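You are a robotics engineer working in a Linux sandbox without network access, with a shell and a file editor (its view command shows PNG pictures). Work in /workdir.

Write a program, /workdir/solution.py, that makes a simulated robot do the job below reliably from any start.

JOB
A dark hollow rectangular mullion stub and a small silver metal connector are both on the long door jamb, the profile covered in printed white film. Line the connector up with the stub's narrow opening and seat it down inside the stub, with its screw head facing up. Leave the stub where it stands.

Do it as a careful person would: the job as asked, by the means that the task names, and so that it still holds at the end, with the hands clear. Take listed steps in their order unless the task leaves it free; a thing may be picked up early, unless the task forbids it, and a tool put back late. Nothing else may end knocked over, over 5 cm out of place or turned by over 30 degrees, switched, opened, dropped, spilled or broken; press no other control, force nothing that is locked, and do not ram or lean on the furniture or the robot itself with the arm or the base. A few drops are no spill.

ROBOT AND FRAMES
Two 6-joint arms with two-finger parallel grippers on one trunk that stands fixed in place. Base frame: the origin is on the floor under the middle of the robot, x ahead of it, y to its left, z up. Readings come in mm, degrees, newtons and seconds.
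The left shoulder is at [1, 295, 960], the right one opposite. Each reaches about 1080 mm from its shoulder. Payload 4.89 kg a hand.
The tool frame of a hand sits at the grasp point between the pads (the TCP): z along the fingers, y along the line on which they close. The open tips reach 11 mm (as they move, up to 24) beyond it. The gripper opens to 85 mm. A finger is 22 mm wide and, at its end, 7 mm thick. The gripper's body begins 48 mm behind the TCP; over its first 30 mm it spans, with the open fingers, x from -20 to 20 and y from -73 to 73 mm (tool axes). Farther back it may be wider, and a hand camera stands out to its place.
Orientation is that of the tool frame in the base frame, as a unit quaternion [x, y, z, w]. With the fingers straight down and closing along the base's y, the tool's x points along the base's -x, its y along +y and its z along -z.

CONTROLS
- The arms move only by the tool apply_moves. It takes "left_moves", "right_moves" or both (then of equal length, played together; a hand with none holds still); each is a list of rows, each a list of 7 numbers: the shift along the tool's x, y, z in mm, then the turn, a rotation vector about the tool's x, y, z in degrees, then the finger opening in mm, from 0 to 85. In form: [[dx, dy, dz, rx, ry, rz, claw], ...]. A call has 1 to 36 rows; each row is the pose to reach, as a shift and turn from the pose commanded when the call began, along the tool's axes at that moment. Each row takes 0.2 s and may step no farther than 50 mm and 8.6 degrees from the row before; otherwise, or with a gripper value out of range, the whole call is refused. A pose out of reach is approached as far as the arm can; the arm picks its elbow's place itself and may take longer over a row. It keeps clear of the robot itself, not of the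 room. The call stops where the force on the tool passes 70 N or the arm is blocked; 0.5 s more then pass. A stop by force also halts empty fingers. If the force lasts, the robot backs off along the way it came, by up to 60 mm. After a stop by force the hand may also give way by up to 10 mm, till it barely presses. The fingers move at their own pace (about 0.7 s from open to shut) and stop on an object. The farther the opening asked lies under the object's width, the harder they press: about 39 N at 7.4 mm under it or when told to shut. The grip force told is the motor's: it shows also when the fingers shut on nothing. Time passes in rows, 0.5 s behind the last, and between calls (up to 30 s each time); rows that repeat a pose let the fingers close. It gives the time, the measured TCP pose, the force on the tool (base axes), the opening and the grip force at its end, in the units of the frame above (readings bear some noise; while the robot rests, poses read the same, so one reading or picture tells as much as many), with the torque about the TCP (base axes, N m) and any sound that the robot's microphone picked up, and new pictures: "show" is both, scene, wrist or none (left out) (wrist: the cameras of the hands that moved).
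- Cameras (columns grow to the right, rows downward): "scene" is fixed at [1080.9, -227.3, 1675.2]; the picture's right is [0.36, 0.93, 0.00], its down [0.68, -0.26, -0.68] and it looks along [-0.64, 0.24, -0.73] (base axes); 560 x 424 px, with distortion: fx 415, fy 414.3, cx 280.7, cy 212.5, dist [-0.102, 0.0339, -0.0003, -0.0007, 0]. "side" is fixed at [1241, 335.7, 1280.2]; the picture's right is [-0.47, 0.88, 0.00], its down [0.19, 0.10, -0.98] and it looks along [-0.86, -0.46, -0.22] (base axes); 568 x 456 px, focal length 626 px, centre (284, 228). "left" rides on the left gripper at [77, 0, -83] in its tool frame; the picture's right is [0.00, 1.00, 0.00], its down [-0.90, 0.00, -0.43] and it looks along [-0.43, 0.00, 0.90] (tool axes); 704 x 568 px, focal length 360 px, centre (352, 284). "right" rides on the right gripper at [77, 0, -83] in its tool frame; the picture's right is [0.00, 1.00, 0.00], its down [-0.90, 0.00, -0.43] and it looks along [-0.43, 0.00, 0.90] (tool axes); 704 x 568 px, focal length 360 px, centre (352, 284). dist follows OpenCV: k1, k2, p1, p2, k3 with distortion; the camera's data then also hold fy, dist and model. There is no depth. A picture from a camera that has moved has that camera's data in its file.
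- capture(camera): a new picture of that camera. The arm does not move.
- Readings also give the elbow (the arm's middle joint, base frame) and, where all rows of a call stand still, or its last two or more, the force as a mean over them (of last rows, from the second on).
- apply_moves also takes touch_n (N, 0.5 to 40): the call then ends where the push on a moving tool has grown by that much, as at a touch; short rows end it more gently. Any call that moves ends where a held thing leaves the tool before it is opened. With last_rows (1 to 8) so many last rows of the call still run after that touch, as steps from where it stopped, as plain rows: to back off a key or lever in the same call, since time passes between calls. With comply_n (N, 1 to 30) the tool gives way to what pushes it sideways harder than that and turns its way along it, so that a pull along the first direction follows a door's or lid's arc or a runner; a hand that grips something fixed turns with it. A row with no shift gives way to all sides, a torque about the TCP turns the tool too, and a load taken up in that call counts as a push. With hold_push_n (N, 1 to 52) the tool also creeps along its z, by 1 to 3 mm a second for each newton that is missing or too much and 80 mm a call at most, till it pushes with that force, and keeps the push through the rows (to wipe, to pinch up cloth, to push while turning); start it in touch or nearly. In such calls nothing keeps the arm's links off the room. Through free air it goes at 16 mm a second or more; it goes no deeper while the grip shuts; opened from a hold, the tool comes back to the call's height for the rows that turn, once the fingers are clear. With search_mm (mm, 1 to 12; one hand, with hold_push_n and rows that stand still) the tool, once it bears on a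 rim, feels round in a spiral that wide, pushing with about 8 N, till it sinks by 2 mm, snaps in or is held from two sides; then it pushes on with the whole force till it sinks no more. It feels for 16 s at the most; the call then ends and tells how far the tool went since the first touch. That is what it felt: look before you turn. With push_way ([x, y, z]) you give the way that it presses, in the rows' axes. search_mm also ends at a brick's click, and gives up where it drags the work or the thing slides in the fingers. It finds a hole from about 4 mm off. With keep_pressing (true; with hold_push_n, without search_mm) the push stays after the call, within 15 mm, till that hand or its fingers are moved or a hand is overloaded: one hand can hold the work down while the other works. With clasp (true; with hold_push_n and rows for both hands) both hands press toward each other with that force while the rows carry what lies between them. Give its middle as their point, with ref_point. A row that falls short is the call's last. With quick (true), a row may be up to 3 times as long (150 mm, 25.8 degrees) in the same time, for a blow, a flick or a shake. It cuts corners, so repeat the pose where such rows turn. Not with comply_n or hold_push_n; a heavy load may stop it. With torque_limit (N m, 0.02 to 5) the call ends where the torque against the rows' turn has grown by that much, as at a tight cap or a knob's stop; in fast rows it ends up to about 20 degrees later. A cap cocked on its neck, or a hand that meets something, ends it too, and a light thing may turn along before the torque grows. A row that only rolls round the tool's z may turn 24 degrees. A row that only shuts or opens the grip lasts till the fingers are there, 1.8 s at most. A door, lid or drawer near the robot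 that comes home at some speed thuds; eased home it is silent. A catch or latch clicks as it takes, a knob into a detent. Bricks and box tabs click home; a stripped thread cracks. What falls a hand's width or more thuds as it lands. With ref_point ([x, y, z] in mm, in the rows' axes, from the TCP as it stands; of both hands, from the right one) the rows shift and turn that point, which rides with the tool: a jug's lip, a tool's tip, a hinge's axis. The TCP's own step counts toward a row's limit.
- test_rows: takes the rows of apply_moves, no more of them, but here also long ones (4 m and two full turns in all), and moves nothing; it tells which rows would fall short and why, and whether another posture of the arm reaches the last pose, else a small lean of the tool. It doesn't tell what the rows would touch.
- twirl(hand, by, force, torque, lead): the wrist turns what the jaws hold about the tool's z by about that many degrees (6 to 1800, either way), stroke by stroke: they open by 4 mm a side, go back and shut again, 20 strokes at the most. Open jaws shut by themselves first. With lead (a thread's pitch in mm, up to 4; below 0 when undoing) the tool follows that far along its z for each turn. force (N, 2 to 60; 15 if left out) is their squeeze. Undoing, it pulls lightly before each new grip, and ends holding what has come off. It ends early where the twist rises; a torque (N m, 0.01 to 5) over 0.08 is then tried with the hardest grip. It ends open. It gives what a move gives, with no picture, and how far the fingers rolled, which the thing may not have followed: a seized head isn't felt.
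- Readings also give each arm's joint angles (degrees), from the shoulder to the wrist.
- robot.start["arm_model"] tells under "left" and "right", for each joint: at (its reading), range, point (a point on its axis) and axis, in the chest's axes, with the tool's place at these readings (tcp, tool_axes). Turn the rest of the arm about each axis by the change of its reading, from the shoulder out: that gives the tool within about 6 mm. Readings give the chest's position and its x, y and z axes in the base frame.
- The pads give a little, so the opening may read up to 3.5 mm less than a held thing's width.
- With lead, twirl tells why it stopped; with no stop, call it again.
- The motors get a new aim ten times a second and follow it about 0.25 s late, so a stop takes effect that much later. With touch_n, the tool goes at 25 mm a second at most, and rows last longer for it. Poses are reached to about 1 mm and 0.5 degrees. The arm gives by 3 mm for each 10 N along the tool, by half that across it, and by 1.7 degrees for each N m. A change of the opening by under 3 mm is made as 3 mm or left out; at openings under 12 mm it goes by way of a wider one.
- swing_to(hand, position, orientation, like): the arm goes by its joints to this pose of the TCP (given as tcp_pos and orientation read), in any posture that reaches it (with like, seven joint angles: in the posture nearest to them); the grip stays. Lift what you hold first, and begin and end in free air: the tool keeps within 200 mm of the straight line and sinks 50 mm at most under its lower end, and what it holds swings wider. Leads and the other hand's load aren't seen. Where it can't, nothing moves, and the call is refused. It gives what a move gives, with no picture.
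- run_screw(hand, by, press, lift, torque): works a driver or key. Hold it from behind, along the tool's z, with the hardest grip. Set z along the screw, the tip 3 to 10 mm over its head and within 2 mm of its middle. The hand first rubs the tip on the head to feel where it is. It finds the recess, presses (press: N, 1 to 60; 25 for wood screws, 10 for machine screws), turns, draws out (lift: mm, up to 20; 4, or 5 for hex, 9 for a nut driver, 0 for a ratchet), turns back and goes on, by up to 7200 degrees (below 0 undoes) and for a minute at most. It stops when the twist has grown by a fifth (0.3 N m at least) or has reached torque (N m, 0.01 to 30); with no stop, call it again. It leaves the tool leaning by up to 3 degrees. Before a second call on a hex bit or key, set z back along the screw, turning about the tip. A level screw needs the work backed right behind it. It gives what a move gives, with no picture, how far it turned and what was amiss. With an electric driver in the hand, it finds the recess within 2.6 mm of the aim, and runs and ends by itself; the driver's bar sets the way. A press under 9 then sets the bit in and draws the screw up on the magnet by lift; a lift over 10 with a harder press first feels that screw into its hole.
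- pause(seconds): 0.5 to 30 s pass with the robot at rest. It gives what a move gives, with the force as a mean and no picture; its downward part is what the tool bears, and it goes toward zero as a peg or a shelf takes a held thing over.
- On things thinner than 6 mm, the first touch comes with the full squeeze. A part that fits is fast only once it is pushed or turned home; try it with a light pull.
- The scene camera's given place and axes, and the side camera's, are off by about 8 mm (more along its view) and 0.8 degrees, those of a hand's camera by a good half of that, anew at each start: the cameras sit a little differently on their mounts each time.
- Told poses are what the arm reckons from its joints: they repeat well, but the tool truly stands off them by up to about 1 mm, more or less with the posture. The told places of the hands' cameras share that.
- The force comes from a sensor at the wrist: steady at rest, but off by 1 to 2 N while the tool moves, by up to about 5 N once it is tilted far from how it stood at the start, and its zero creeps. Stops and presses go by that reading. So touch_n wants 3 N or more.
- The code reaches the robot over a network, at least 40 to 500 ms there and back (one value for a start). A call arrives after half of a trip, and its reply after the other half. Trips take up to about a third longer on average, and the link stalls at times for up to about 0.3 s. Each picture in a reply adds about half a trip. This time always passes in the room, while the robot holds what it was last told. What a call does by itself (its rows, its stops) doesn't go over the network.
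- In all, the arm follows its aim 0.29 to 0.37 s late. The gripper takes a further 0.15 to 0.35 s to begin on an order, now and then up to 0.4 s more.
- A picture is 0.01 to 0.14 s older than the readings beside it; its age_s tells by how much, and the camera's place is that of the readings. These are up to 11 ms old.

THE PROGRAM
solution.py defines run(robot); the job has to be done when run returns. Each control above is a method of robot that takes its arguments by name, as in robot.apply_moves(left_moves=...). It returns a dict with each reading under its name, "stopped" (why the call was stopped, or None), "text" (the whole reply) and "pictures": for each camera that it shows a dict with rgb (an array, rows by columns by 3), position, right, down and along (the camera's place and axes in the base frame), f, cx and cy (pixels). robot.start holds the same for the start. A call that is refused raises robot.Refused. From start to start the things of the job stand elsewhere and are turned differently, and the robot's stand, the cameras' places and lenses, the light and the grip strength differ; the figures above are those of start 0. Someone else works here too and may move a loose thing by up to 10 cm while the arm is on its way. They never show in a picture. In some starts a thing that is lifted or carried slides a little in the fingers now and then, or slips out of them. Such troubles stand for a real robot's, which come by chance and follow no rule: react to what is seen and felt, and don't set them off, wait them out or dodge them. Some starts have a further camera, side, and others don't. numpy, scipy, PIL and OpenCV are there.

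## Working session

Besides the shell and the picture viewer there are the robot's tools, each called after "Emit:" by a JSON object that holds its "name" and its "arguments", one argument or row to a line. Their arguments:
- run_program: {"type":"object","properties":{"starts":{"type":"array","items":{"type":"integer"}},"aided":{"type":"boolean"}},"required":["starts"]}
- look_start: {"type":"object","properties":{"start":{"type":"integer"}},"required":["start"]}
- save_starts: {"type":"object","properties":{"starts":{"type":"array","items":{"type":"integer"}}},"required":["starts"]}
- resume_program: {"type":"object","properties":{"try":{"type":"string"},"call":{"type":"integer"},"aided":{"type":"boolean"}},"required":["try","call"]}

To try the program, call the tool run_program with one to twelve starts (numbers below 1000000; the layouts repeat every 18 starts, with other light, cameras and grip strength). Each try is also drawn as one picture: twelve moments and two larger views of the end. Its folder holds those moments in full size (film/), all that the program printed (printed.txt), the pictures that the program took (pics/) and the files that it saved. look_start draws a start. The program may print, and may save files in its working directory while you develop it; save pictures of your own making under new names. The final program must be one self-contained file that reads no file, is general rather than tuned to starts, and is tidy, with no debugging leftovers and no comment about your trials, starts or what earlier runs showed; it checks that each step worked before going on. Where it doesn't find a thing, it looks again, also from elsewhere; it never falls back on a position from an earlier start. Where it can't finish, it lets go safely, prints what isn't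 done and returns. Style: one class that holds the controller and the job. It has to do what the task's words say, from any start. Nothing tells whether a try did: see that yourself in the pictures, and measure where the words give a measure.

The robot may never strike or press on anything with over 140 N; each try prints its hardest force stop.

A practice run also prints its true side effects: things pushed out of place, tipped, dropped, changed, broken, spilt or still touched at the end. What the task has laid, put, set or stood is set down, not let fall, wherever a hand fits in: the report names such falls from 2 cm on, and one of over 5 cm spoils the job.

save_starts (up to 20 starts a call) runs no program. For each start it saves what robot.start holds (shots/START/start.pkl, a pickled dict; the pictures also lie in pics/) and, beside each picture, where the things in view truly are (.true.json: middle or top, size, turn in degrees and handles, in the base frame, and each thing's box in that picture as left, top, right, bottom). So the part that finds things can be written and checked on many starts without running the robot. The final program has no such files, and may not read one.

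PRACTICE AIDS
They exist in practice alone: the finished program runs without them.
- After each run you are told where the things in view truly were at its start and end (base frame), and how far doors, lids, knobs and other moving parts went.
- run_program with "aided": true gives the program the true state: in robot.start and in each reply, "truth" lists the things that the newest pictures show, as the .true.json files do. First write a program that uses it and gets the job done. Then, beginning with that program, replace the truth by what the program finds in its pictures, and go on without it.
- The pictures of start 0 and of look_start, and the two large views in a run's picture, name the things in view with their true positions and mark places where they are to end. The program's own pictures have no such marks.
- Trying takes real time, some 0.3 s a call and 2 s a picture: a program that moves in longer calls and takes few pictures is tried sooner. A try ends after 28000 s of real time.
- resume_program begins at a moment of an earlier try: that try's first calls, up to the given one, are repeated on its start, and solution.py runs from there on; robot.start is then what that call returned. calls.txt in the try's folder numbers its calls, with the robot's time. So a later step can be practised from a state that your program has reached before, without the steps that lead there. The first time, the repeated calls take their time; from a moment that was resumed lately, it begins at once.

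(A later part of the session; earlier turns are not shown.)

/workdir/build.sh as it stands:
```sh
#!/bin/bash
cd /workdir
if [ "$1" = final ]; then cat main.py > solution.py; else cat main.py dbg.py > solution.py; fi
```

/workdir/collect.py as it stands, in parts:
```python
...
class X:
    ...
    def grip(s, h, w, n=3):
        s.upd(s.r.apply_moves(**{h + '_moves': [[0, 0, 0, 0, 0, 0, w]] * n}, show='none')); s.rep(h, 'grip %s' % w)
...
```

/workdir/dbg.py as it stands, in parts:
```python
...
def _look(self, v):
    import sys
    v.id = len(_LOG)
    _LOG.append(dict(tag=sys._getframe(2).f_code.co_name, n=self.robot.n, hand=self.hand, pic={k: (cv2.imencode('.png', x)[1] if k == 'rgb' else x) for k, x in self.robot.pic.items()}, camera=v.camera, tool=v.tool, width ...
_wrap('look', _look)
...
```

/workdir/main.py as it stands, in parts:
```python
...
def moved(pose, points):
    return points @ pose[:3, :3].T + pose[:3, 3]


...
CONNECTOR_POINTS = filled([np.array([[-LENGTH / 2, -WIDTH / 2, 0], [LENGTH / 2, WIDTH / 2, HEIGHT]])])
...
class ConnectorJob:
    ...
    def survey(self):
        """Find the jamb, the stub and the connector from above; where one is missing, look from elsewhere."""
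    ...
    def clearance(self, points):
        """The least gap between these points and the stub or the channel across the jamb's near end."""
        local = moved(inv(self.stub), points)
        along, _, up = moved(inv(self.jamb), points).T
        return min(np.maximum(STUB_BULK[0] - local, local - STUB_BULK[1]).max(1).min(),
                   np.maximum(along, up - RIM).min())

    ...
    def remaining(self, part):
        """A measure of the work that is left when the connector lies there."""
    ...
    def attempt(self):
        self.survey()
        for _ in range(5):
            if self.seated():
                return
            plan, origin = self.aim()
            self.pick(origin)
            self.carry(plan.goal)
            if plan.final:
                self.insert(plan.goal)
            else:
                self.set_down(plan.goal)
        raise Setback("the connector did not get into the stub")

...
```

```bash
cd /workdir && cat st.py tp.py tp2.py && diff <(sed -n '/^class ConnectorJob/,$p' main_v2.py) <(sed -n '/^class ConnectorJob/,$p' main.py)
```

```text
import sys,glob,re,numpy as np
np.set_printoptions(suppress=True,linewidth=200,precision=1)
def nums(s): return np.array([float(x) for x in re.findall(r'-?\d+\.?\d*',s)])
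for pat in sys.argv[1:]:
  for f in sorted(glob.glob(f'runs/{pat}*/dbg.txt')):
    T=open(f).read().split('\n'); out=[]; q={'stub':9,'conn':9}; pz=None
    for l in T:
        m=re.search(r'(aim|pick|line_up|insert) track (stub|conn) (\d\.\d+)',l)
        if m: q[m[2]]=min(q[m[2]],float(m[3]))
        if l.startswith('plan'): w=l.split(); out.append('%s%s/%d'%(w[1][0],w[2],nums(l)[2])); pz=np.zeros(3)
        m=re.search(r'(\w+) held (\[.*?\])',l)
        if m:
            z=nums(m[2])[:3]
            if abs(z[2]-pz[2])>3.5: out.append('SLIDE@%s %s'%(m[1],z))
            pz=z
        if 'line_up held' in l: out.append('.')
        if l.startswith(('Set','Not','The connector did')): out.append("SLIP" if "slipped" in l else l.upper())
        if 'moved' in l:
            n=nums(l.split('moved')[1]); 
            if 'stub' in l or np.abs(n[:5]-n[5:]).max()>8 : out.append(l.strip()) if 'stub' in l or 'capture' in l else None
        if 'thud' in l: out.append('THUD')
        if "stopped" in l and "as much as" not in l: out.append("row%d"%nums(l)[1] if "left the tool" in l else l.strip())
        if l.startswith('seated True'): out.append('OK %s'%nums(l)[:4])
        if l.startswith('t '): out.append(l)
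    print(f.split('/')[1][4:],'q',q['stub'],q['conn'],' '.join(out))
from main import *
import time,pickle,sys
np.set_printoptions(suppress=True,linewidth=200,precision=0)
class R: start={}
L=pickle.load(open('lay.pkl','rb'))
def go(b,c,e):
    J=ConnectorJob(R); J.hand='right'; J.stub=frame(*b[:2],975,b[2]); J.jamb=frame(e[0],e[1],975)
    part=frame(*c[:2],975,c[2]) if len(c)==3 else c; s=''; t0=time.process_time()
    for _ in range(6):
        try: p=J.plan_insertion(part) or J.plan_shift(part)
        except Setback as e: s+=' FAIL'; break
        s+=' | %s%d/%d/%d -> %s up%d'%(p.grip.hand[0],p.grip.width,round(coords(part@p.grip.tool@DOWN)[4]),round(coords(p.goal@p.grip.tool@DOWN)[4]),coords(p.goal)[[0,1,3]],round(p.goal[2,2])); J.hand=p.grip.hand
        if p.final: break
        part=p.goal
    return s+' %.1f'%(time.process_time()-t0)
if __name__=='__main__':
  if len(sys.argv)>1:
    from tip import tipped
    np.set_printoptions(precision=0)
    for run,E,P,S in tipped('014'):
        P=turned(P,moved(P,np.array([0,0,15])),np.cross(P[:3,:3]@np.round(P[2,:3]),[0,0,1]))
        print(run,go(coords(S)[[0,1,3]],P,L[int(run.split('start')[1])%18][2]))
  else:
    for k in sorted(L): print(k,L[k][1],go(*L[k]))
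from tp import *
rng=np.random.default_rng(int(sys.argv[1]))
for n in range(int(sys.argv[2])):
    k=rng.integers(18); b,c,e=L[k]; S=frame(*b[:2],975,b[2])
    J=ConnectorJob(R); J.stub=S; J.jamb=frame(e[0],e[1],975)
    while 1:
        t=[frame(roll=90),frame(roll=-90),frame(roll=90),frame(pitch=90),frame(roll=180),frame()][rng.integers(6)]
        P=resting(frame(yaw=b[2]+rng.normal(0,25))@t,[b[0]+rng.uniform(50,130),e[1]+rng.uniform(-35,35),975])
        if J.clearance(moved(P,CONNECTOR_POINTS))>1: break
    print(k,P[2,:3],round(J.clearance(moved(P,CONNECTOR_POINTS))),P[:2,3],go(b,P,e))
124c124
<             self.stub = clearest(search(view, STUB, self.jamb) for view in views)
---
>             self.stub = locate(views, STUB, self.jamb)
127,128c127,128
<             for ground in (self.jamb, frame(z=RIM) @ self.jamb):
<                 self.connector = clearest(search(view, CONNECTOR, ground, [(STUB.boxes, self.stub)]) for view in views)
---
>             for stances in (STANDING, FALLEN):
>                 self.connector = locate(views, CONNECTOR, self.jamb, [(STUB.boxes, self.stub)], stances)
131c131
<         raise Setback("the stub was not found" if self.stub is None else "no upright connector was found")
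---
>         raise Setback("the stub was not found" if self.stub is None else "the connector was not found")
135,136c135,137
<         stub = clearest([track(view, STUB, self.stub)])
<         self.stub = self.stub if stub is None else stub
---
>         stub = track(view, STUB, self.stub)
>         if stub and stub.share > 0.55:
>             self.stub = stub.pose
162c163
<         return bool((gap[:4] < [19, 6, 5, 9]).all())
---
>         return bool((gap < [19, 6, 5, 9, 5, 5]).all())
174,175c175,176
<         way = approach(part @ grip.tool)
<         if not all(reachable(grip.hand, tool) for tool in way):
---
>         tool = part @ grip.tool
>         if not (reachable(grip.hand, tool) and reachable(grip.hand, approach(tool)[0])):
177,179c178,180
<         points = np.vstack([arm_points(grip.hand, way[-1], grip.width),
<                             *(arm_points(grip.hand, tool, grip.width + 16) for tool in way)])
<         return self.clearance(points) > 3 and points[:, 2].min() > part[2, 3] + 2
---
>         points = np.vstack([arm_points(grip.hand, tool, grip.width),
>                             *(arm_points(grip.hand, station, grip.width + 16) for station in approach(tool))])
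>         return self.clearance(points) > 3 and points[:, 2].min() > moved(part, CONNECTOR_POINTS)[:, 2].min() + 2
186c187
<             down = np.array([0, 0, goal[2, 3] - load[:, 2].min()])
---
>             down = np.array([0, 0, self.stub[2, 3] - load[:, 2].min()])
194c195
<             reachable(grip.hand, tool) and self.clearance(arm_points(grip.hand, tool, grip.width)) > 6
---
>             reachable(grip.hand, tool) and self.clearance(arm_points(grip.hand, tool, grip.width)) > 3
197,198c198,203
<     def effort(self, grip):
<         return grip.cost + 3 * (grip.hand != self.hand) + 12 * self.failures[grip.hand, grip.turn]
---
>     def effort(self, grip, start, goal):
>         """What speaks against a carry: a leaning hand, most of all with its camera low; turning; stretching."""
>         a, b = (to_aim(grip.hand, place @ grip.tool) for place in (start, goal))
>         stretch = max(posture(grip.hand, place @ grip.tool).stretch for place in (start, goal))
>         return (max(a[4], -1.5 * a[4]) + abs(b[3] - a[3]) / 20 + norm(b[:2] - a[:2]) / 8 + max(0, stretch - 740) / 15
>                 + 10 * (grip.width == WIDTH) + 3 * (grip.hand != self.hand) + 12 * self.failures[grip.hand, grip.turn])
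202,208c207,209
<         plans = []
<         for hand, turn, tilt, flip in product(HANDS, (-90, 90), span(15, 5), (0, 180)):
<             grip, goal = make_grip(hand, turn, tilt), self.stub @ BORE @ frame(yaw=flip)
<             swing = abs(to_aim(hand, goal @ grip.tool)[3] - to_aim(hand, part @ grip.tool)[3])
<             stretch = max(posture(hand, place @ grip.tool).stretch for place in (part, goal))
<             cost = self.effort(grip) + swing / 20 + max(0, stretch - 740) / 15
<             plans.append(SimpleNamespace(grip=grip, goal=goal, cost=cost, final=True))
---
>         plans = [Plan(self.effort(grip, part, goal), grip, goal, final=True)
>                  for grip, goal in product(INSERTING_GRIPS, (self.stub @ BORE, self.stub @ BORE @ frame(yaw=180)))
>                  if reachable(grip.hand, part @ grip.tool)]
212,224c213,231
<     def plan_fetch(self, part):
<         """A way to shift the connector along the jamb to where it can be taken by its ends, or else nearer."""
<         grips = [make_grip(*choice) for choice in product(HANDS, (-90, 0, 90, 180), span(55, 5))]
<         grips, plans = [grip for grip in grips if self.can_grip(grip, part)], []
<         for x in range(60, 520, 20):
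<             spot = frame(*moved(self.jamb, np.array([x, 0, 0])), coords(part)[3])
<             if self.clearance(moved(spot, CONNECTOR_POINTS)) < 15:
<                 continue
<             then = self.plan_insertion(spot)
<             if then or spot[0, 3] < part[0, 3] - 25:
<                 cost = then.cost + norm(spot[:3, 3] - part[:3, 3]) / 15 if then else 1000 + x
<                 plans += [SimpleNamespace(grip=grip, goal=spot, final=False,
<                                           cost=cost + self.effort(grip) + 10 * (grip.width == WIDTH)) for grip in grips]
---
>     def remaining(self, part):
>         """A measure of the work that is left when the connector lies there."""
>         if plan := self.plan_insertion(part):
>             return plan.cost
>         if part[2, 2] > 0.9:
>             return 200 + part[0, 3]
>         rolling = (grip for grip in GRIPS if abs(grip.tilt) == (45 if part[2, 2] > -0.9 else 135))
>         return 2000 * (2 - part[2, 2]) - 1000 * any(self.can_grip(grip, part) for grip in rolling)
> 
>     def plan_shift(self, part):
>         """A way to set the connector down on the jamb where it is more upright, nearer or easier to take."""
>         usable = [grip for grip in GRIPS if self.can_grip(grip, part)]
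>         turns = [part] + [part @ turn for turn in QUARTER_TURNS if (part @ turn)[2, 2] > part[2, 2] + 0.5]
>         plans, work = [], self.remaining(part)
>         for x, yaw, turn in product(range(60, 520, 25), range(0, 360, 30), turns):
>             spot = resting(frame(yaw=yaw) @ turn, moved(self.jamb, np.array([x, 0, 0])))
>             options = [grip for grip in usable if reachable(grip.hand, spot @ grip.tool)]
>             if options and self.clearance(moved(spot, CONNECTOR_POINTS)) > 15 and (left := self.remaining(spot)) < work - 25:
>                 plans += [Plan(left + self.effort(grip, part, spot), grip, spot, final=False) for grip in options]
236c243
<             plan = self.plan_insertion(expected) or self.plan_fetch(expected)
---
>             plan = self.plan_insertion(expected) or self.plan_shift(expected)
244c251
<             if norm(gap[:3]) < 8 and abs(gap[3]) < 5:
---
>             if norm(gap[:3]) < 8 and norm(gap[3:]) < 5:
255c262
<         if not part or norm(apart(expected, part.pose)[:4]) > 6:
---
>         if not part or norm(apart(expected, part.pose)) > 6:
273c280
<         touched = self.follow([goal @ frame(z=-10) @ self.held], 4, origin, touch_n=4)
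---
>         touched = self.follow([frame(z=-10) @ goal @ self.held], 4, origin, touch_n=4)
```

```bash
cd /workdir && python - <<'E'
s=open('dbg.py').read()
s=s.replace("grip=self.grip and vars(self.grip)","grip=self.grip and self.grip._asdict()")
open('dbg.py','w').write(s)
s=open('main.py').read()
s=s.replace("""            if options and self.clearance(moved(spot, CONNECTOR_POINTS)) > 15 and (left := self.remaining(spot)) < work - 25:
                plans +=""","""            if not options or self.clearance(moved(spot, CONNECTOR_POINTS)) < 15:
                continue
            if (left := self.remaining(spot)) < work - 25:
                plans +=""")
s=s.replace("""        self.survey()
        for _ in range(5):""","""        self.survey()
        for _ in range(7):""")
open('main.py','w').write(s)
E
awk 'length>120{print FILENAME": "FNR}' main.py; python -m pyflakes main.py 2>&1 | head; python --version; ./build.sh; export OMP_NUM_THREADS=1; python tp.py
```

```text
python3.13: No module named pyflakes
Python 3.13.15
0 [825.0, -8.0, 79.0]  | r62/-10/-10 -> [600.  15. 108.] up1 0.0
1 [991.0, 3.0, 43.0]  | l62/45/45 -> [759.   0. -17.] up1 | l62/0/0 -> [649. -30.  -0.] up1 1.2
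2 [902.0, -10.0, 172.0]  | r42/25/25 -> [709.   0. 142.] up1 | r62/0/0 -> [581. -28. 133.] up1 3.0
3 [882.0, 16.0, 139.0]  | r62/20/20 -> [734.   0. 139.] up1 | r62/0/0 -> [613.   7.  78.] up1 2.2
4 [736.0, -28.0, 17.0]  | r62/0/0 -> [590.  10. -26.] up1 0.0
5 [953.0, -59.0, 81.0]  | r62/30/30 -> [759. -50.  81.] up1 | r62/0/0 -> [600. -37.  74.] up1 2.7
6 [905.0, 41.0, -116.0]  | l62/-15/-15 -> [698.  60. -73.] up1 0.0
7 [902.0, -39.0, -157.0]  | r42/-15/-15 -> [859. -50. -97.] up1 | r62/10/10 -> [747. -51. -96.] up1 1.8
8 [900.0, -27.0, 166.0]  | r62/25/25 -> [759.   0. 136.] up1 | r62/0/0 -> [632.  -5. 159.] up1 1.5
9 [878.0, -36.0, -27.0]  | r62/-15/-15 -> [737. -35. -75.] up1 0.0
10 [751.0, -49.0, -21.0]  | r62/0/0 -> [632. -33.  34.] up1 0.0
11 [975.0, 47.0, -146.0]  | l62/35/35 -> [ 734.   50. -146.] up1 | l62/0/0 -> [ 589.   39. -133.] up1 1.5
12 [759.0, -12.0, -84.0]  | r62/0/0 -> [544.  22. -91.] up1 0.0
13 [940.0, 3.0, -85.0]  | l62/30/30 -> [809.   0. -85.] up1 | l62/5/5 -> [704.  18.   1.] up1 0.6
14 [960.0, 79.0, -83.0]  | l62/30/30 -> [734.  50. -83.] up1 | l62/10/10 -> [839.  60.  24.] up1 9.1
15 [946.0, 69.0, 122.0]  | l42/30/30 -> [784.  50.  62.] up1 | l62/0/0 -> [650.  56.  32.] up1 1.4
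16 [968.0, 10.0, 103.0]  | l62/45/45 -> [809.   0. 133.] up1 | r62/5/5 -> [ 641.    4. -173.] up1 1.6
17 [959.0, 38.0, -11.0]  | l42/-30/-30 -> [759.   0. -41.] up1 | l62/0/0 -> [610. -20.  -0.] up1 1.5
```

Emit:
{"name": "run_program", "arguments": {
  "starts": [1008,1009,1010,1011,1012,1013,1014,1015,1016],
  "aided": true
}}

```text
start 1008: the program ran to its end; ended at 67 s after 36 calls; force stops 0; side effects: none; picture: runs/015_start1008/film.png
truly, at the start (base frame, mm): mullion connector middle [825.0, -8.0, 990.0], turned 79.0 degrees; short mullion stub bore top [600.0, 14.0, 975.0], turned 108.0 degrees; short mullion stub middle [599.0, 18.0, 997.0], turned 108.0 degrees; jamb end channel middle [524.0, -2.0, 959.0], slid to 7.0 (shut 0.0, open 20.0); driver bit middle [533.0, -377.0, 810.0], turned 4.0 degrees; driver bit middle [533.0, -388.0, 810.0], turned 4.0 degrees; short black offcut middle [584.0, -372.0, 812.0], turned 16.0 degrees; small bit box middle [533.0, -383.0, 807.0], turned -86.0 degrees; tall white offcut middle [561.0, -419.0, 815.0], turned -71.0 degrees; teal tapping block middle [616.0, -389.0, 813.0], turned -70.0 degrees; long grey offcut middle [425.0, -401.0, 805.0], turned -80.0 degrees
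truly, at the end (base frame, mm): mullion connector middle [600.0, 16.0, 990.0], turned 108.0 degrees; short mullion stub bore top [599.0, 15.0, 975.0], turned 107.0 degrees
truly, parts that move: jamb end channel slides from 0 (shut) to 20 (open) mm: 7 at the start, 7 to 7 on the way, 7 at the end; first connector far cheek slides from 0 (shut) to 3 (open) mm: 3.2 at the start, 3.2 to 3.2 on the way, 3.2 at the end; first connector screw turns from 0 (shut) to 1800 (open) degrees: 1800 at the start, 1800 to 1800 on the way, 1800 at the end; first connector near cheek slides from 0 (shut) to 3 (open) mm: 3.2 at the start, 3.2 to 3.2 on the way, 3.2 at the end; first connector screw shank slides from 0 (shut) to 4 (open) mm: 4 at the start, 4 to 4 on the way, 4 at the end
The connector is seated in the stub, screw head up.

start 1009: the program ran to its end; ended at 110 s after 55 calls; force stops 0; side effects: none; picture: runs/015_start1009/film.png
truly, at the start (base frame, mm): mullion connector middle [991.0, 3.0, 990.0], turned 43.0 degrees; short mullion stub bore top [650.0, -30.0, 975.0], turned 180.0 degrees; short mullion stub middle [646.0, -30.0, 997.0], turned 180.0 degrees; jamb end channel middle [574.0, -2.0, 959.0], slid to 7.0 (shut 0.0, open 20.0); driver bit middle [583.0, -377.0, 810.0], turned 4.0 degrees; driver bit middle [583.0, -388.0, 810.0], turned 4.0 degrees; short black offcut middle [634.0, -372.0, 812.0], turned 16.0 degrees
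truly, at the end (base frame, mm): mullion connector middle [649.0, -31.0, 990.0], turned 0.0 degrees; short mullion stub bore top [650.0, -30.0, 975.0], turned 180.0 degrees
truly, parts that move: jamb end channel slides from 0 (shut) to 20 (open) mm: 7 at the start, 7 to 7 on the way, 7 at the end; first connector far cheek slides from 0 (shut) to 3 (open) mm: 3.2 at the start, 3.2 to 3.2 on the way, 3.2 at the end; first connector screw turns from 0 (shut) to 1800 (open) degrees: 1800 at the start, 1800 to 1800 on the way, 1800 at the end; first connector near cheek slides from 0 (shut) to 3 (open) mm: 3.2 at the start, 3.2 to 3.2 on the way, 3.2 at the end
The connector is seated in the stub, screw head up.

start 1010: the program ran to its end; ended at 99 s after 52 calls; force stops 0; side effects: none; picture: runs/015_start1010/film.png
truly, at the start (base frame, mm): mullion connector middle [902.0, -10.0, 990.0], turned 172.0 degrees; short mullion stub bore top [582.0, -29.0, 975.0], turned 133.0 degrees; short mullion stub middle [579.0, -26.0, 997.0], turned 133.0 degrees; jamb end channel middle [524.0, -2.0, 959.0], slid to 7.0 (shut 0.0, open 20.0)
truly, at the end (base frame, mm): mullion connector middle [581.0, -27.0, 990.0], turned 133.0 degrees; short mullion stub bore top [581.0, -28.0, 975.0], turned 133.0 degrees
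truly, parts that move: jamb end channel slides from 0 (shut) to 20 (open) mm: 7 at the start, 7 to 7 on the way, 7 at the end; first connector far cheek slides from 0 (shut) to 3 (open) mm: 3.2 at the start, 3.2 to 3.2 on the way, 3.2 at the end; first connector screw turns from 0 (shut) to 1800 (open) degrees: 1800 at the start, 1800 to 1800 on the way, 1800 at the end; first connector near cheek slides from 0 (shut) to 3 (open) mm: 3.2 at the start, 3.2 to 3.2 on the way, 3.2 at the end
The connector is seated in the stub, screw head up.

start 1011: the program ran to its end; ended at 94 s after 53 calls; force stops 0; side effects: none; picture: runs/015_start1011/film.png
truly, at the start (base frame, mm): mullion connector middle [882.0, 16.0, 990.0], turned 139.0 degrees; short mullion stub bore top [613.0, 8.0, 975.0], turned -102.0 degrees; short mullion stub middle [612.0, 4.0, 997.0], turned -102.0 degrees; jamb end channel middle [574.0, -2.0, 959.0], slid to 7.0 (shut 0.0, open 20.0)
truly, at the end (base frame, mm): mullion connector middle [613.0, 7.0, 990.0], turned 78.0 degrees; short mullion stub bore top [613.0, 8.0, 975.0], turned -102.0 degrees
truly, parts that move: jamb end channel slides from 0 (shut) to 20 (open) mm: 7 at the start, 7 to 7 on the way, 7 at the end; first connector far cheek slides from 0 (shut) to 3 (open) mm: 3.2 at the start, 3.2 to 3.2 on the way, 3.2 at the end; first connector screw turns from 0 (shut) to 1800 (open) degrees: 1800 at the start, 1800 to 1800 on the way, 1800 at the end; first connector near cheek slides from 0 (shut) to 3 (open) mm: 3.2 at the start, 3.2 to 3.2 on the way, 3.2 at the end; first connector screw shank slides from 0 (shut) to 4 (open) mm: 4 at the start, 4 to 4 on the way, 4 at the end
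The connector is seated in the stub, screw head up.

start 1012: the program ran to its end; ended at 87 s after 38 calls; force stops 0; side effects: none; picture: runs/015_start1012/film.png
truly, at the start (base frame, mm): mullion connector middle [736.0, -28.0, 990.0], turned 17.0 degrees; short mullion stub bore top [591.0, 9.0, 975.0], turned 154.0 degrees; short mullion stub middle [587.0, 11.0, 997.0], turned 154.0 degrees; jamb end channel middle [524.0, -2.0, 959.0], slid to 7.0 (shut 0.0, open 20.0); first connector far cheek middle [730.0, -10.0, 992.0], slid to 3.2 (shut 0.0, open 3.0); first connector screw middle [736.0, -28.0, 1004.0], turned to 1800.0 degrees (shut 0.0, open 1800.0); first connector near cheek middle [742.0, -46.0, 992.0], slid to 3.2 (shut 0.0, open 3.0)
truly, at the end (base frame, mm): mullion connector middle [589.0, 10.0, 990.0], turned -25.0 degrees; short mullion stub bore top [590.0, 10.0, 975.0], turned 154.0 degrees
truly, parts that move: jamb end channel slides from 0 (shut) to 20 (open) mm: 7 at the start, 7 to 7 on the way, 7 at the end; first connector far cheek slides from 0 (shut) to 3 (open) mm: 3.2 at the start, 3.2 to 3.2 on the way, 3.2 at the end; first connector screw turns from 0 (shut) to 1800 (open) degrees: 1800 at the start, 1800 to 1800 on the way, 1800 at the end; first connector near cheek slides from 0 (shut) to 3 (open) mm: 3.2 at the start, 3.2 to 3.2 on the way, 3.2 at the end
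The connector is seated in the stub, screw head up.

start 1013: the program ran to its end; ended at 111 s after 55 calls; force stops 0; side effects: none; picture: runs/015_start1013/film.png
truly, at the start (base frame, mm): mullion connector middle [953.0, -59.0, 990.0], turned 81.0 degrees; short mullion stub bore top [600.0, -36.0, 975.0], turned -106.0 degrees; short mullion stub middle [599.0, -40.0, 997.0], turned -106.0 degrees; jamb end channel middle [524.0, -52.0, 959.0], slid to 7.0 (shut 0.0, open 20.0)
truly, at the end (base frame, mm): mullion connector middle [600.0, -38.0, 990.0], turned 74.0 degrees; short mullion stub bore top [600.0, -37.0, 975.0], turned -106.0 degrees
truly, parts that move: jamb end channel slides from 0 (shut) to 20 (open) mm: 7 at the start, 7 to 7 on the way, 7 at the end; first connector far cheek slides from 0 (shut) to 3 (open) mm: 3.2 at the start, 3.2 to 3.2 on the way, 3.2 at the end; first connector screw turns from 0 (shut) to 1800 (open) degrees: 1800 at the start, 1800 to 1800 on the way, 1800 at the end; first connector near cheek slides from 0 (shut) to 3 (open) mm: 3.2 at the start, 3.2 to 3.2 on the way, 3.2 at the end; first connector screw shank slides from 0 (shut) to 4 (open) mm: 4 at the start, 4 to 4 on the way, 4 at the end
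The connector is seated in the stub, screw head up.

start 1014: the program ran to its end; ended at 208 s after 90 calls; force stops 0; side effects: none; picture: runs/015_start1014/film.png
truly, at the start (base frame, mm): mullion connector middle [905.0, 41.0, 990.0], turned -116.0 degrees; short mullion stub bore top [698.0, 61.0, 975.0], turned -73.0 degrees; jamb end channel middle [524.0, 48.0, 959.0], slid to 7.0 (shut 0.0, open 20.0); short mullion stub middle [699.0, 57.0, 997.0], turned -73.0 degrees
truly, at the end (base frame, mm): mullion connector middle [698.0, 60.0, 990.0], turned -73.0 degrees; short mullion stub bore top [698.0, 61.0, 975.0], turned -73.0 degrees
truly, parts that move: jamb end channel slides from 0 (shut) to 20 (open) mm: 7 at the start, 7 to 7 on the way, 7 at the end; first connector near cheek slides from 0 (shut) to 3 (open) mm: 3.2 at the start, 3.2 to 3.2 on the way, 3.2 at the end; first connector screw turns from 0 (shut) to 1800 (open) degrees: 1800 at the start, 1800 to 1800 on the way, 1800 at the end; first connector far cheek slides from 0 (shut) to 3 (open) mm: 3.2 at the start, 3.2 to 3.2 on the way, 3.2 at the end; first connector screw shank slides from 0 (shut) to 4 (open) mm: 4 at the start, 4 to 4 on the way, 4 at the end
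Setback: the connector slipped out of the fingers.
Setback: the connector slipped out of the fingers.
The connector is seated in the stub, screw head up.

start 1015: the program ran to its end; ended at 104 s after 55 calls; force stops 0; side effects: none; picture: runs/015_start1015/film.png
truly, at the start (base frame, mm): mullion connector middle [902.0, -39.0, 990.0], turned -157.0 degrees; short mullion stub bore top [747.0, -52.0, 975.0], turned 84.0 degrees; jamb end channel middle [524.0, -52.0, 959.0], slid to 7.0 (shut 0.0, open 20.0); short mullion stub middle [747.0, -48.0, 997.0], turned 84.0 degrees
truly, at the end (base frame, mm): mullion connector middle [746.0, -51.0, 990.0], turned -95.0 degrees
truly, parts that move: jamb end channel slides from 0 (shut) to 20 (open) mm: 7 at the start, 7 to 7 on the way, 7 at the end; first connector screw turns from 0 (shut) to 1800 (open) degrees: 1800 at the start, 1800 to 1800 on the way, 1800 at the end; first connector near cheek slides from 0 (shut) to 3 (open) mm: 3.2 at the start, 3.2 to 3.2 on the way, 3.2 at the end; first connector far cheek slides from 0 (shut) to 3 (open) mm: 3.2 at the start, 3.2 to 3.2 on the way, 3.2 at the end; first connector screw shank slides from 0 (shut) to 4 (open) mm: 4 at the start, 4 to 4 on the way, 4 at the end
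The connector is seated in the stub, screw head up.

start 1016: the program ran to its end; ended at 165 s after 79 calls; force stops 0; side effects: none; picture: runs/015_start1016/film.png
truly, at the start (base frame, mm): mullion connector middle [900.0, -27.0, 990.0], turned 166.0 degrees; short mullion stub bore top [631.0, -5.0, 975.0], turned -21.0 degrees; jamb end channel middle [524.0, -2.0, 959.0], slid to 7.0 (shut 0.0, open 20.0); short mullion stub middle [635.0, -6.0, 997.0], turned -21.0 degrees
truly, at the end (base frame, mm): mullion connector middle [632.0, -4.0, 990.0], turned 159.0 degrees; short mullion stub bore top [632.0, -5.0, 975.0], turned -21.0 degrees
truly, parts that move: jamb end channel slides from 0 (shut) to 20 (open) mm: 7 at the start, 7 to 7 on the way, 7 at the end; first connector far cheek slides from 0 (shut) to 3 (open) mm: 3.2 at the start, 3.2 to 3.2 on the way, 3.2 at the end; first connector screw turns from 0 (shut) to 1800 (open) degrees: 1800 at the start, 1800 to 1800 on the way, 1800 at the end; first connector near cheek slides from 0 (shut) to 3 (open) mm: 3.2 at the start, 3.2 to 3.2 on the way, 3.2 at the end; steel air screwdriver trigger slides from 0 (shut) to 6 (open) mm: -0 at the start, -0 to -0 on the way, -0 at the end; first connector screw shank slides from 0 (shut) to 4 (open) mm: 4 at the start, 4 to 4 on the way, 4 at the end
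Setback: the connector slipped out of the fingers.
The connector is seated in the stub, screw head up.
```

Emit:
{"name": "run_program", "arguments": {
  "starts": [1017,1018,1019,1020,1021,1022,1023,1024,1025],
  "aided": true
}}

```text
start 1017: the program ran to its end; ended at 70 s after 34 calls; force stops 0; side effects: none; picture: runs/016_start1017/film.png
truly, at the start (base frame, mm): mullion connector middle [878.0, -36.0, 990.0], turned -27.0 degrees; short mullion stub bore top [737.0, -34.0, 975.0], turned -75.0 degrees; jamb end channel middle [524.0, -52.0, 959.0], slid to 7.0 (shut 0.0, open 20.0); short mullion stub middle [738.0, -38.0, 997.0], turned -75.0 degrees
truly, at the end (base frame, mm): mullion connector middle [738.0, -35.0, 990.0], turned -75.0 degrees; short mullion stub bore top [737.0, -35.0, 975.0], turned -75.0 degrees
truly, parts that move: jamb end channel slides from 0 (shut) to 20 (open) mm: 7 at the start, 7 to 7 on the way, 7 at the end; first connector near cheek slides from 0 (shut) to 3 (open) mm: 3.2 at the start, 3.2 to 3.2 on the way, 3.2 at the end; first connector screw turns from 0 (shut) to 1800 (open) degrees: 1800 at the start, 1800 to 1800 on the way, 1800 at the end; first connector far cheek slides from 0 (shut) to 3 (open) mm: 3.2 at the start, 3.2 to 3.2 on the way, 3.2 at the end; first connector screw shank slides from 0 (shut) to 4 (open) mm: 4 at the start, 4 to 4 on the way, 4 at the end
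The connector is seated in the stub, screw head up.

start 1018: the program ran to its end; ended at 134 s after 62 calls; force stops 0; side effects: none; picture: runs/016_start1018/film.png
truly, at the start (base frame, mm): mullion connector middle [751.0, -49.0, 990.0], turned -21.0 degrees; short mullion stub bore top [633.0, -32.0, 975.0], turned -146.0 degrees; jamb end channel middle [524.0, -52.0, 959.0], slid to 7.0 (shut 0.0, open 20.0); short mullion stub middle [630.0, -34.0, 997.0], turned -146.0 degrees; first connector near cheek middle [744.0, -67.0, 992.0], slid to 3.2 (shut 0.0, open 3.0); first connector screw middle [751.0, -49.0, 1004.0], turned to 1800.0 degrees (shut 0.0, open 1800.0); first connector far cheek middle [758.0, -32.0, 992.0], slid to 3.2 (shut 0.0, open 3.0)
truly, at the end (base frame, mm): mullion connector middle [632.0, -33.0, 990.0], turned 34.0 degrees; short mullion stub bore top [632.0, -32.0, 975.0], turned -146.0 degrees
truly, parts that move: jamb end channel slides from 0 (shut) to 20 (open) mm: 7 at the start, 7 to 7 on the way, 7 at the end; first connector near cheek slides from 0 (shut) to 3 (open) mm: 3.2 at the start, 3.2 to 3.2 on the way, 3.2 at the end; first connector screw turns from 0 (shut) to 1800 (open) degrees: 1800 at the start, 1800 to 1800 on the way, 1800 at the end; first connector far cheek slides from 0 (shut) to 3 (open) mm: 3.2 at the start, 3.2 to 3.2 on the way, 3.2 at the end; first connector screw shank slides from 0 (shut) to 4 (open) mm: 4 at the start, 4 to 4 on the way, 4 at the end
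Setback: the connector slipped out of the fingers.
The connector is seated in the stub, screw head up.

start 1019: the program ran to its end; ended at 106 s after 56 calls; force stops 0; side effects: none; picture: runs/016_start1019/film.png
truly, at the start (base frame, mm): mullion connector middle [975.0, 47.0, 990.0], turned -146.0 degrees; short mullion stub bore top [588.0, 38.0, 975.0], turned 47.0 degrees; jamb end channel middle [524.0, 48.0, 959.0], slid to 7.0 (shut 0.0, open 20.0); short mullion stub middle [591.0, 41.0, 997.0], turned 47.0 degrees
truly, at the end (base frame, mm): mullion connector middle [589.0, 39.0, 990.0], turned -133.0 degrees; short mullion stub bore top [589.0, 38.0, 975.0], turned 47.0 degrees
truly, parts that move: jamb end channel slides from 0 (shut) to 20 (open) mm: 7 at the start, 7 to 7 on the way, 7 at the end; first connector near cheek slides from 0 (shut) to 3 (open) mm: 3.2 at the start, 3.2 to 3.2 on the way, 3.2 at the end; first connector screw turns from 0 (shut) to 1800 (open) degrees: 1800 at the start, 1800 to 1800 on the way, 1800 at the end; first connector far cheek slides from 0 (shut) to 3 (open) mm: 3.2 at the start, 3.2 to 3.2 on the way, 3.2 at the end
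The connector is seated in the stub, screw head up.

start 1020: the program ran to its end; ended at 231 s after 118 calls; force stops 0; side effects: none; picture: runs/016_start1020/film.png
truly, at the start (base frame, mm): mullion connector middle [759.0, -12.0, 990.0], turned -84.0 degrees; short mullion stub bore top [544.0, 23.0, 975.0], turned -91.0 degrees; short mullion stub middle [544.0, 19.0, 997.0], turned -91.0 degrees; jamb end channel middle [524.0, -2.0, 959.0], slid to 7.0 (shut 0.0, open 20.0); first connector near cheek middle [741.0, -14.0, 992.0], slid to 3.2 (shut 0.0, open 3.0); first connector screw middle [759.0, -12.0, 1004.0], turned to 1800.0 degrees (shut 0.0, open 1800.0); first connector far cheek middle [777.0, -10.0, 992.0], slid to 3.2 (shut 0.0, open 3.0); driver bit middle [533.0, -377.0, 810.0], turned 4.0 degrees; short black offcut middle [584.0, -372.0, 812.0], turned 16.0 degrees; driver bit middle [533.0, -388.0, 810.0], turned 4.0 degrees; small bit box middle [533.0, -383.0, 807.0], turned -86.0 degrees; teal tapping block middle [616.0, -389.0, 813.0], turned -70.0 degrees; tall white offcut middle [561.0, -419.0, 815.0], turned -71.0 degrees; long grey offcut middle [425.0, -401.0, 805.0], turned -80.0 degrees
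truly, at the end (base frame, mm): mullion connector middle [544.0, 22.0, 990.0], turned -91.0 degrees; short mullion stub bore top [544.0, 23.0, 975.0], turned -91.0 degrees
truly, parts that move: jamb end channel slides from 0 (shut) to 20 (open) mm: 7 at the start, 7 to 7 on the way, 7 at the end; first connector near cheek slides from 0 (shut) to 3 (open) mm: 3.2 at the start, 3.2 to 3.2 on the way, 3.2 at the end; first connector screw turns from 0 (shut) to 1800 (open) degrees: 1800 at the start, 1800 to 1800 on the way, 1800 at the end; first connector far cheek slides from 0 (shut) to 3 (open) mm: 3.2 at the start, 3.2 to 3.2 on the way, 3.2 at the end; first connector screw shank slides from 0 (shut) to 4 (open) mm: 4 at the start, 4 to 4 on the way, 4 at the end
Setback: the connector slipped out of the fingers.
Setback: the connector slipped out of the fingers.
Setback: the connector slipped out of the fingers.
The connector is seated in the stub, screw head up.

start 1021: the program ran to its end; ended at 109 s after 57 calls; force stops 0; side effects: none; picture: runs/016_start1021/film.png
truly, at the start (base frame, mm): mullion connector middle [940.0, 3.0, 990.0], turned -85.0 degrees; jamb end channel middle [574.0, -2.0, 959.0], slid to 7.0 (shut 0.0, open 20.0)
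truly, at the end (base frame, mm): mullion connector middle [704.0, 18.0, 990.0], turned 1.0 degrees; short mullion stub bore top [704.0, 18.0, 975.0], turned 1.0 degrees
truly, parts that move: jamb end channel slides from 0 (shut) to 20 (open) mm: 7 at the start, 7 to 7 on the way, 7 at the end; first connector near cheek slides from 0 (shut) to 3 (open) mm: 3.2 at the start, 3.2 to 3.2 on the way, 3.2 at the end; first connector screw turns from 0 (shut) to 1800 (open) degrees: 1800 at the start, 1800 to 1800 on the way, 1800 at the end; first connector far cheek slides from 0 (shut) to 3 (open) mm: 3.2 at the start, 3.2 to 3.2 on the way, 3.2 at the end
The connector is seated in the stub, screw head up.

start 1022: the program ran to its end; ended at 442 s after 143 calls; force stops 0; side effects: stub was pushed out of place; picture: runs/016_start1022/film.png
truly, at the start (base frame, mm): mullion connector middle [960.0, 79.0, 990.0], turned -83.0 degrees; short mullion stub bore top [840.0, 60.0, 975.0], turned -156.0 degrees; jamb end channel middle [524.0, 48.0, 959.0], slid to 7.0 (shut 0.0, open 20.0); driver bit middle [533.0, -327.0, 810.0], turned 4.0 degrees; driver bit middle [534.0, -337.0, 810.0], turned 4.0 degrees
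truly, at the end (base frame, mm): mullion connector middle [585.0, 51.0, 990.0], turned -83.0 degrees; short mullion stub bore top [1051.0, 87.0, 975.0], turned -173.0 degrees; short mullion stub middle [1047.0, 86.0, 997.0], turned -173.0 degrees; front jamb screw middle [1200.0, 50.0, 964.0], turned -90.0 degrees; first connector far cheek middle [604.0, 53.0, 992.0], slid to 3.2 (shut 0.0, open 3.0); white wedge middle [890.0, -200.0, 935.0], turned -90.0 degrees; first connector screw middle [585.0, 51.0, 1004.0], turned to 1800.0 degrees (shut 0.0, open 1800.0); first connector near cheek middle [567.0, 49.0, 992.0], slid to 3.2 (shut 0.0, open 3.0); jamb end channel middle [524.0, 48.0, 959.0], slid to 7.0 (shut 0.0, open 20.0); door jamb profile middle [1316.0, 50.0, 952.0], turned -90.0 degrees; pale grey cover trim middle [1283.0, -117.0, 940.0], turned -90.0 degrees
truly, parts that move: jamb end channel slides from 0 (shut) to 20 (open) mm: 7 at the start, 7 to 7 on the way, 7 at the end; first connector near cheek slides from 0 (shut) to 3 (open) mm: 3.2 at the start, 3.2 to 3.2 on the way, 3.2 at the end; first connector screw turns from 0 (shut) to 1800 (open) degrees: 1800 at the start, 1800 to 1800 on the way, 1800 at the end; first connector far cheek slides from 0 (shut) to 3 (open) mm: 3.2 at the start, 3.2 to 3.2 on the way, 3.2 at the end
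Setback: the connector did not come to stand on the jamb.
Setback: neither hand can get at the connector.
Setback: neither hand can get at the connector.
Setback: neither hand can get at the connector.
Setback: neither hand can get at the connector.
Setback: neither hand can get at the connector.
Setback: neither hand can get at the connector.
Setback: neither hand can get at the connector.
Not done: the connector is not seated in the stub.

start 1023: the program ran to its end; ended at 102 s after 55 calls; force stops 0; side effects: none; picture: runs/016_start1023/film.png
truly, at the start (base frame, mm): mullion connector middle [946.0, 69.0, 990.0], turned 122.0 degrees; short mullion stub bore top [651.0, 57.0, 975.0], turned -148.0 degrees; short mullion stub middle [648.0, 55.0, 997.0], turned -148.0 degrees; jamb end channel middle [574.0, 48.0, 959.0], slid to 7.0 (shut 0.0, open 20.0)
truly, at the end (base frame, mm): mullion connector middle [650.0, 57.0, 990.0], turned 32.0 degrees; short mullion stub bore top [651.0, 57.0, 975.0], turned -148.0 degrees
truly, parts that move: jamb end channel slides from 0 (shut) to 20 (open) mm: 7 at the start, 7 to 7 on the way, 7 at the end; first connector far cheek slides from 0 (shut) to 3 (open) mm: 3.2 at the start, 3.2 to 3.2 on the way, 3.2 at the end; first connector screw turns from 0 (shut) to 1800 (open) degrees: 1800 at the start, 1800 to 1800 on the way, 1800 at the end; first connector near cheek slides from 0 (shut) to 3 (open) mm: 3.2 at the start, 3.2 to 3.2 on the way, 3.2 at the end
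The connector is seated in the stub, screw head up.

start 1024: the program ran to its end; ended at 118 s after 58 calls; force stops 0; side effects: none; picture: runs/016_start1024/film.png
truly, at the start (base frame, mm): mullion connector middle [968.0, 10.0, 990.0], turned 103.0 degrees; short mullion stub bore top [640.0, 4.0, 975.0], turned 7.0 degrees; jamb end channel middle [524.0, -2.0, 959.0], slid to 7.0 (shut 0.0, open 20.0); short mullion stub middle [644.0, 5.0, 997.0], turned 7.0 degrees
truly, at the end (base frame, mm): mullion connector middle [641.0, 4.0, 990.0], turned -173.0 degrees; short mullion stub bore top [641.0, 5.0, 975.0], turned 7.0 degrees
truly, parts that move: jamb end channel slides from 0 (shut) to 20 (open) mm: 7 at the start, 7 to 7 on the way, 7 at the end; first connector far cheek slides from 0 (shut) to 3 (open) mm: 3.2 at the start, 3.2 to 3.2 on the way, 3.2 at the end; first connector screw turns from 0 (shut) to 1800 (open) degrees: 1800 at the start, 1800 to 1800 on the way, 1800 at the end; first connector near cheek slides from 0 (shut) to 3 (open) mm: 3.2 at the start, 3.2 to 3.2 on the way, 3.2 at the end
The connector is seated in the stub, screw head up.

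start 1025: the program ran to its end; ended at 109 s after 55 calls; force stops 0; side effects: none; picture: runs/016_start1025/film.png
truly, at the start (base frame, mm): mullion connector middle [959.0, 38.0, 990.0], turned -11.0 degrees; short mullion stub bore top [611.0, -20.0, 975.0], turned 180.0 degrees; short mullion stub middle [607.0, -20.0, 997.0], turned 180.0 degrees; jamb end channel middle [524.0, -2.0, 959.0], slid to 7.0 (shut 0.0, open 20.0); driver bit middle [533.0, -377.0, 810.0], turned 4.0 degrees; driver bit middle [533.0, -388.0, 810.0], turned 4.0 degrees; short black offcut middle [584.0, -372.0, 812.0], turned 16.0 degrees; small bit box middle [533.0, -383.0, 807.0], turned -86.0 degrees; tall white offcut middle [561.0, -419.0, 815.0], turned -71.0 degrees
truly, at the end (base frame, mm): mullion connector middle [610.0, -20.0, 990.0], turned 0.0 degrees; short mullion stub bore top [610.0, -20.0, 975.0], turned 180.0 degrees
truly, parts that move: jamb end channel slides from 0 (shut) to 20 (open) mm: 7 at the start, 7 to 7 on the way, 7 at the end; first connector near cheek slides from 0 (shut) to 3 (open) mm: 3.2 at the start, 3.2 to 3.2 on the way, 3.2 at the end; first connector screw turns from 0 (shut) to 1800 (open) degrees: 1800 at the start, 1800 to 1800 on the way, 1800 at the end; first connector far cheek slides from 0 (shut) to 3 (open) mm: 3.2 at the start, 3.2 to 3.2 on the way, 3.2 at the end; first connector screw shank slides from 0 (shut) to 4 (open) mm: 4 at the start, 4 to 4 on the way, 4 at the end
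The connector is seated in the stub, screw head up.
```

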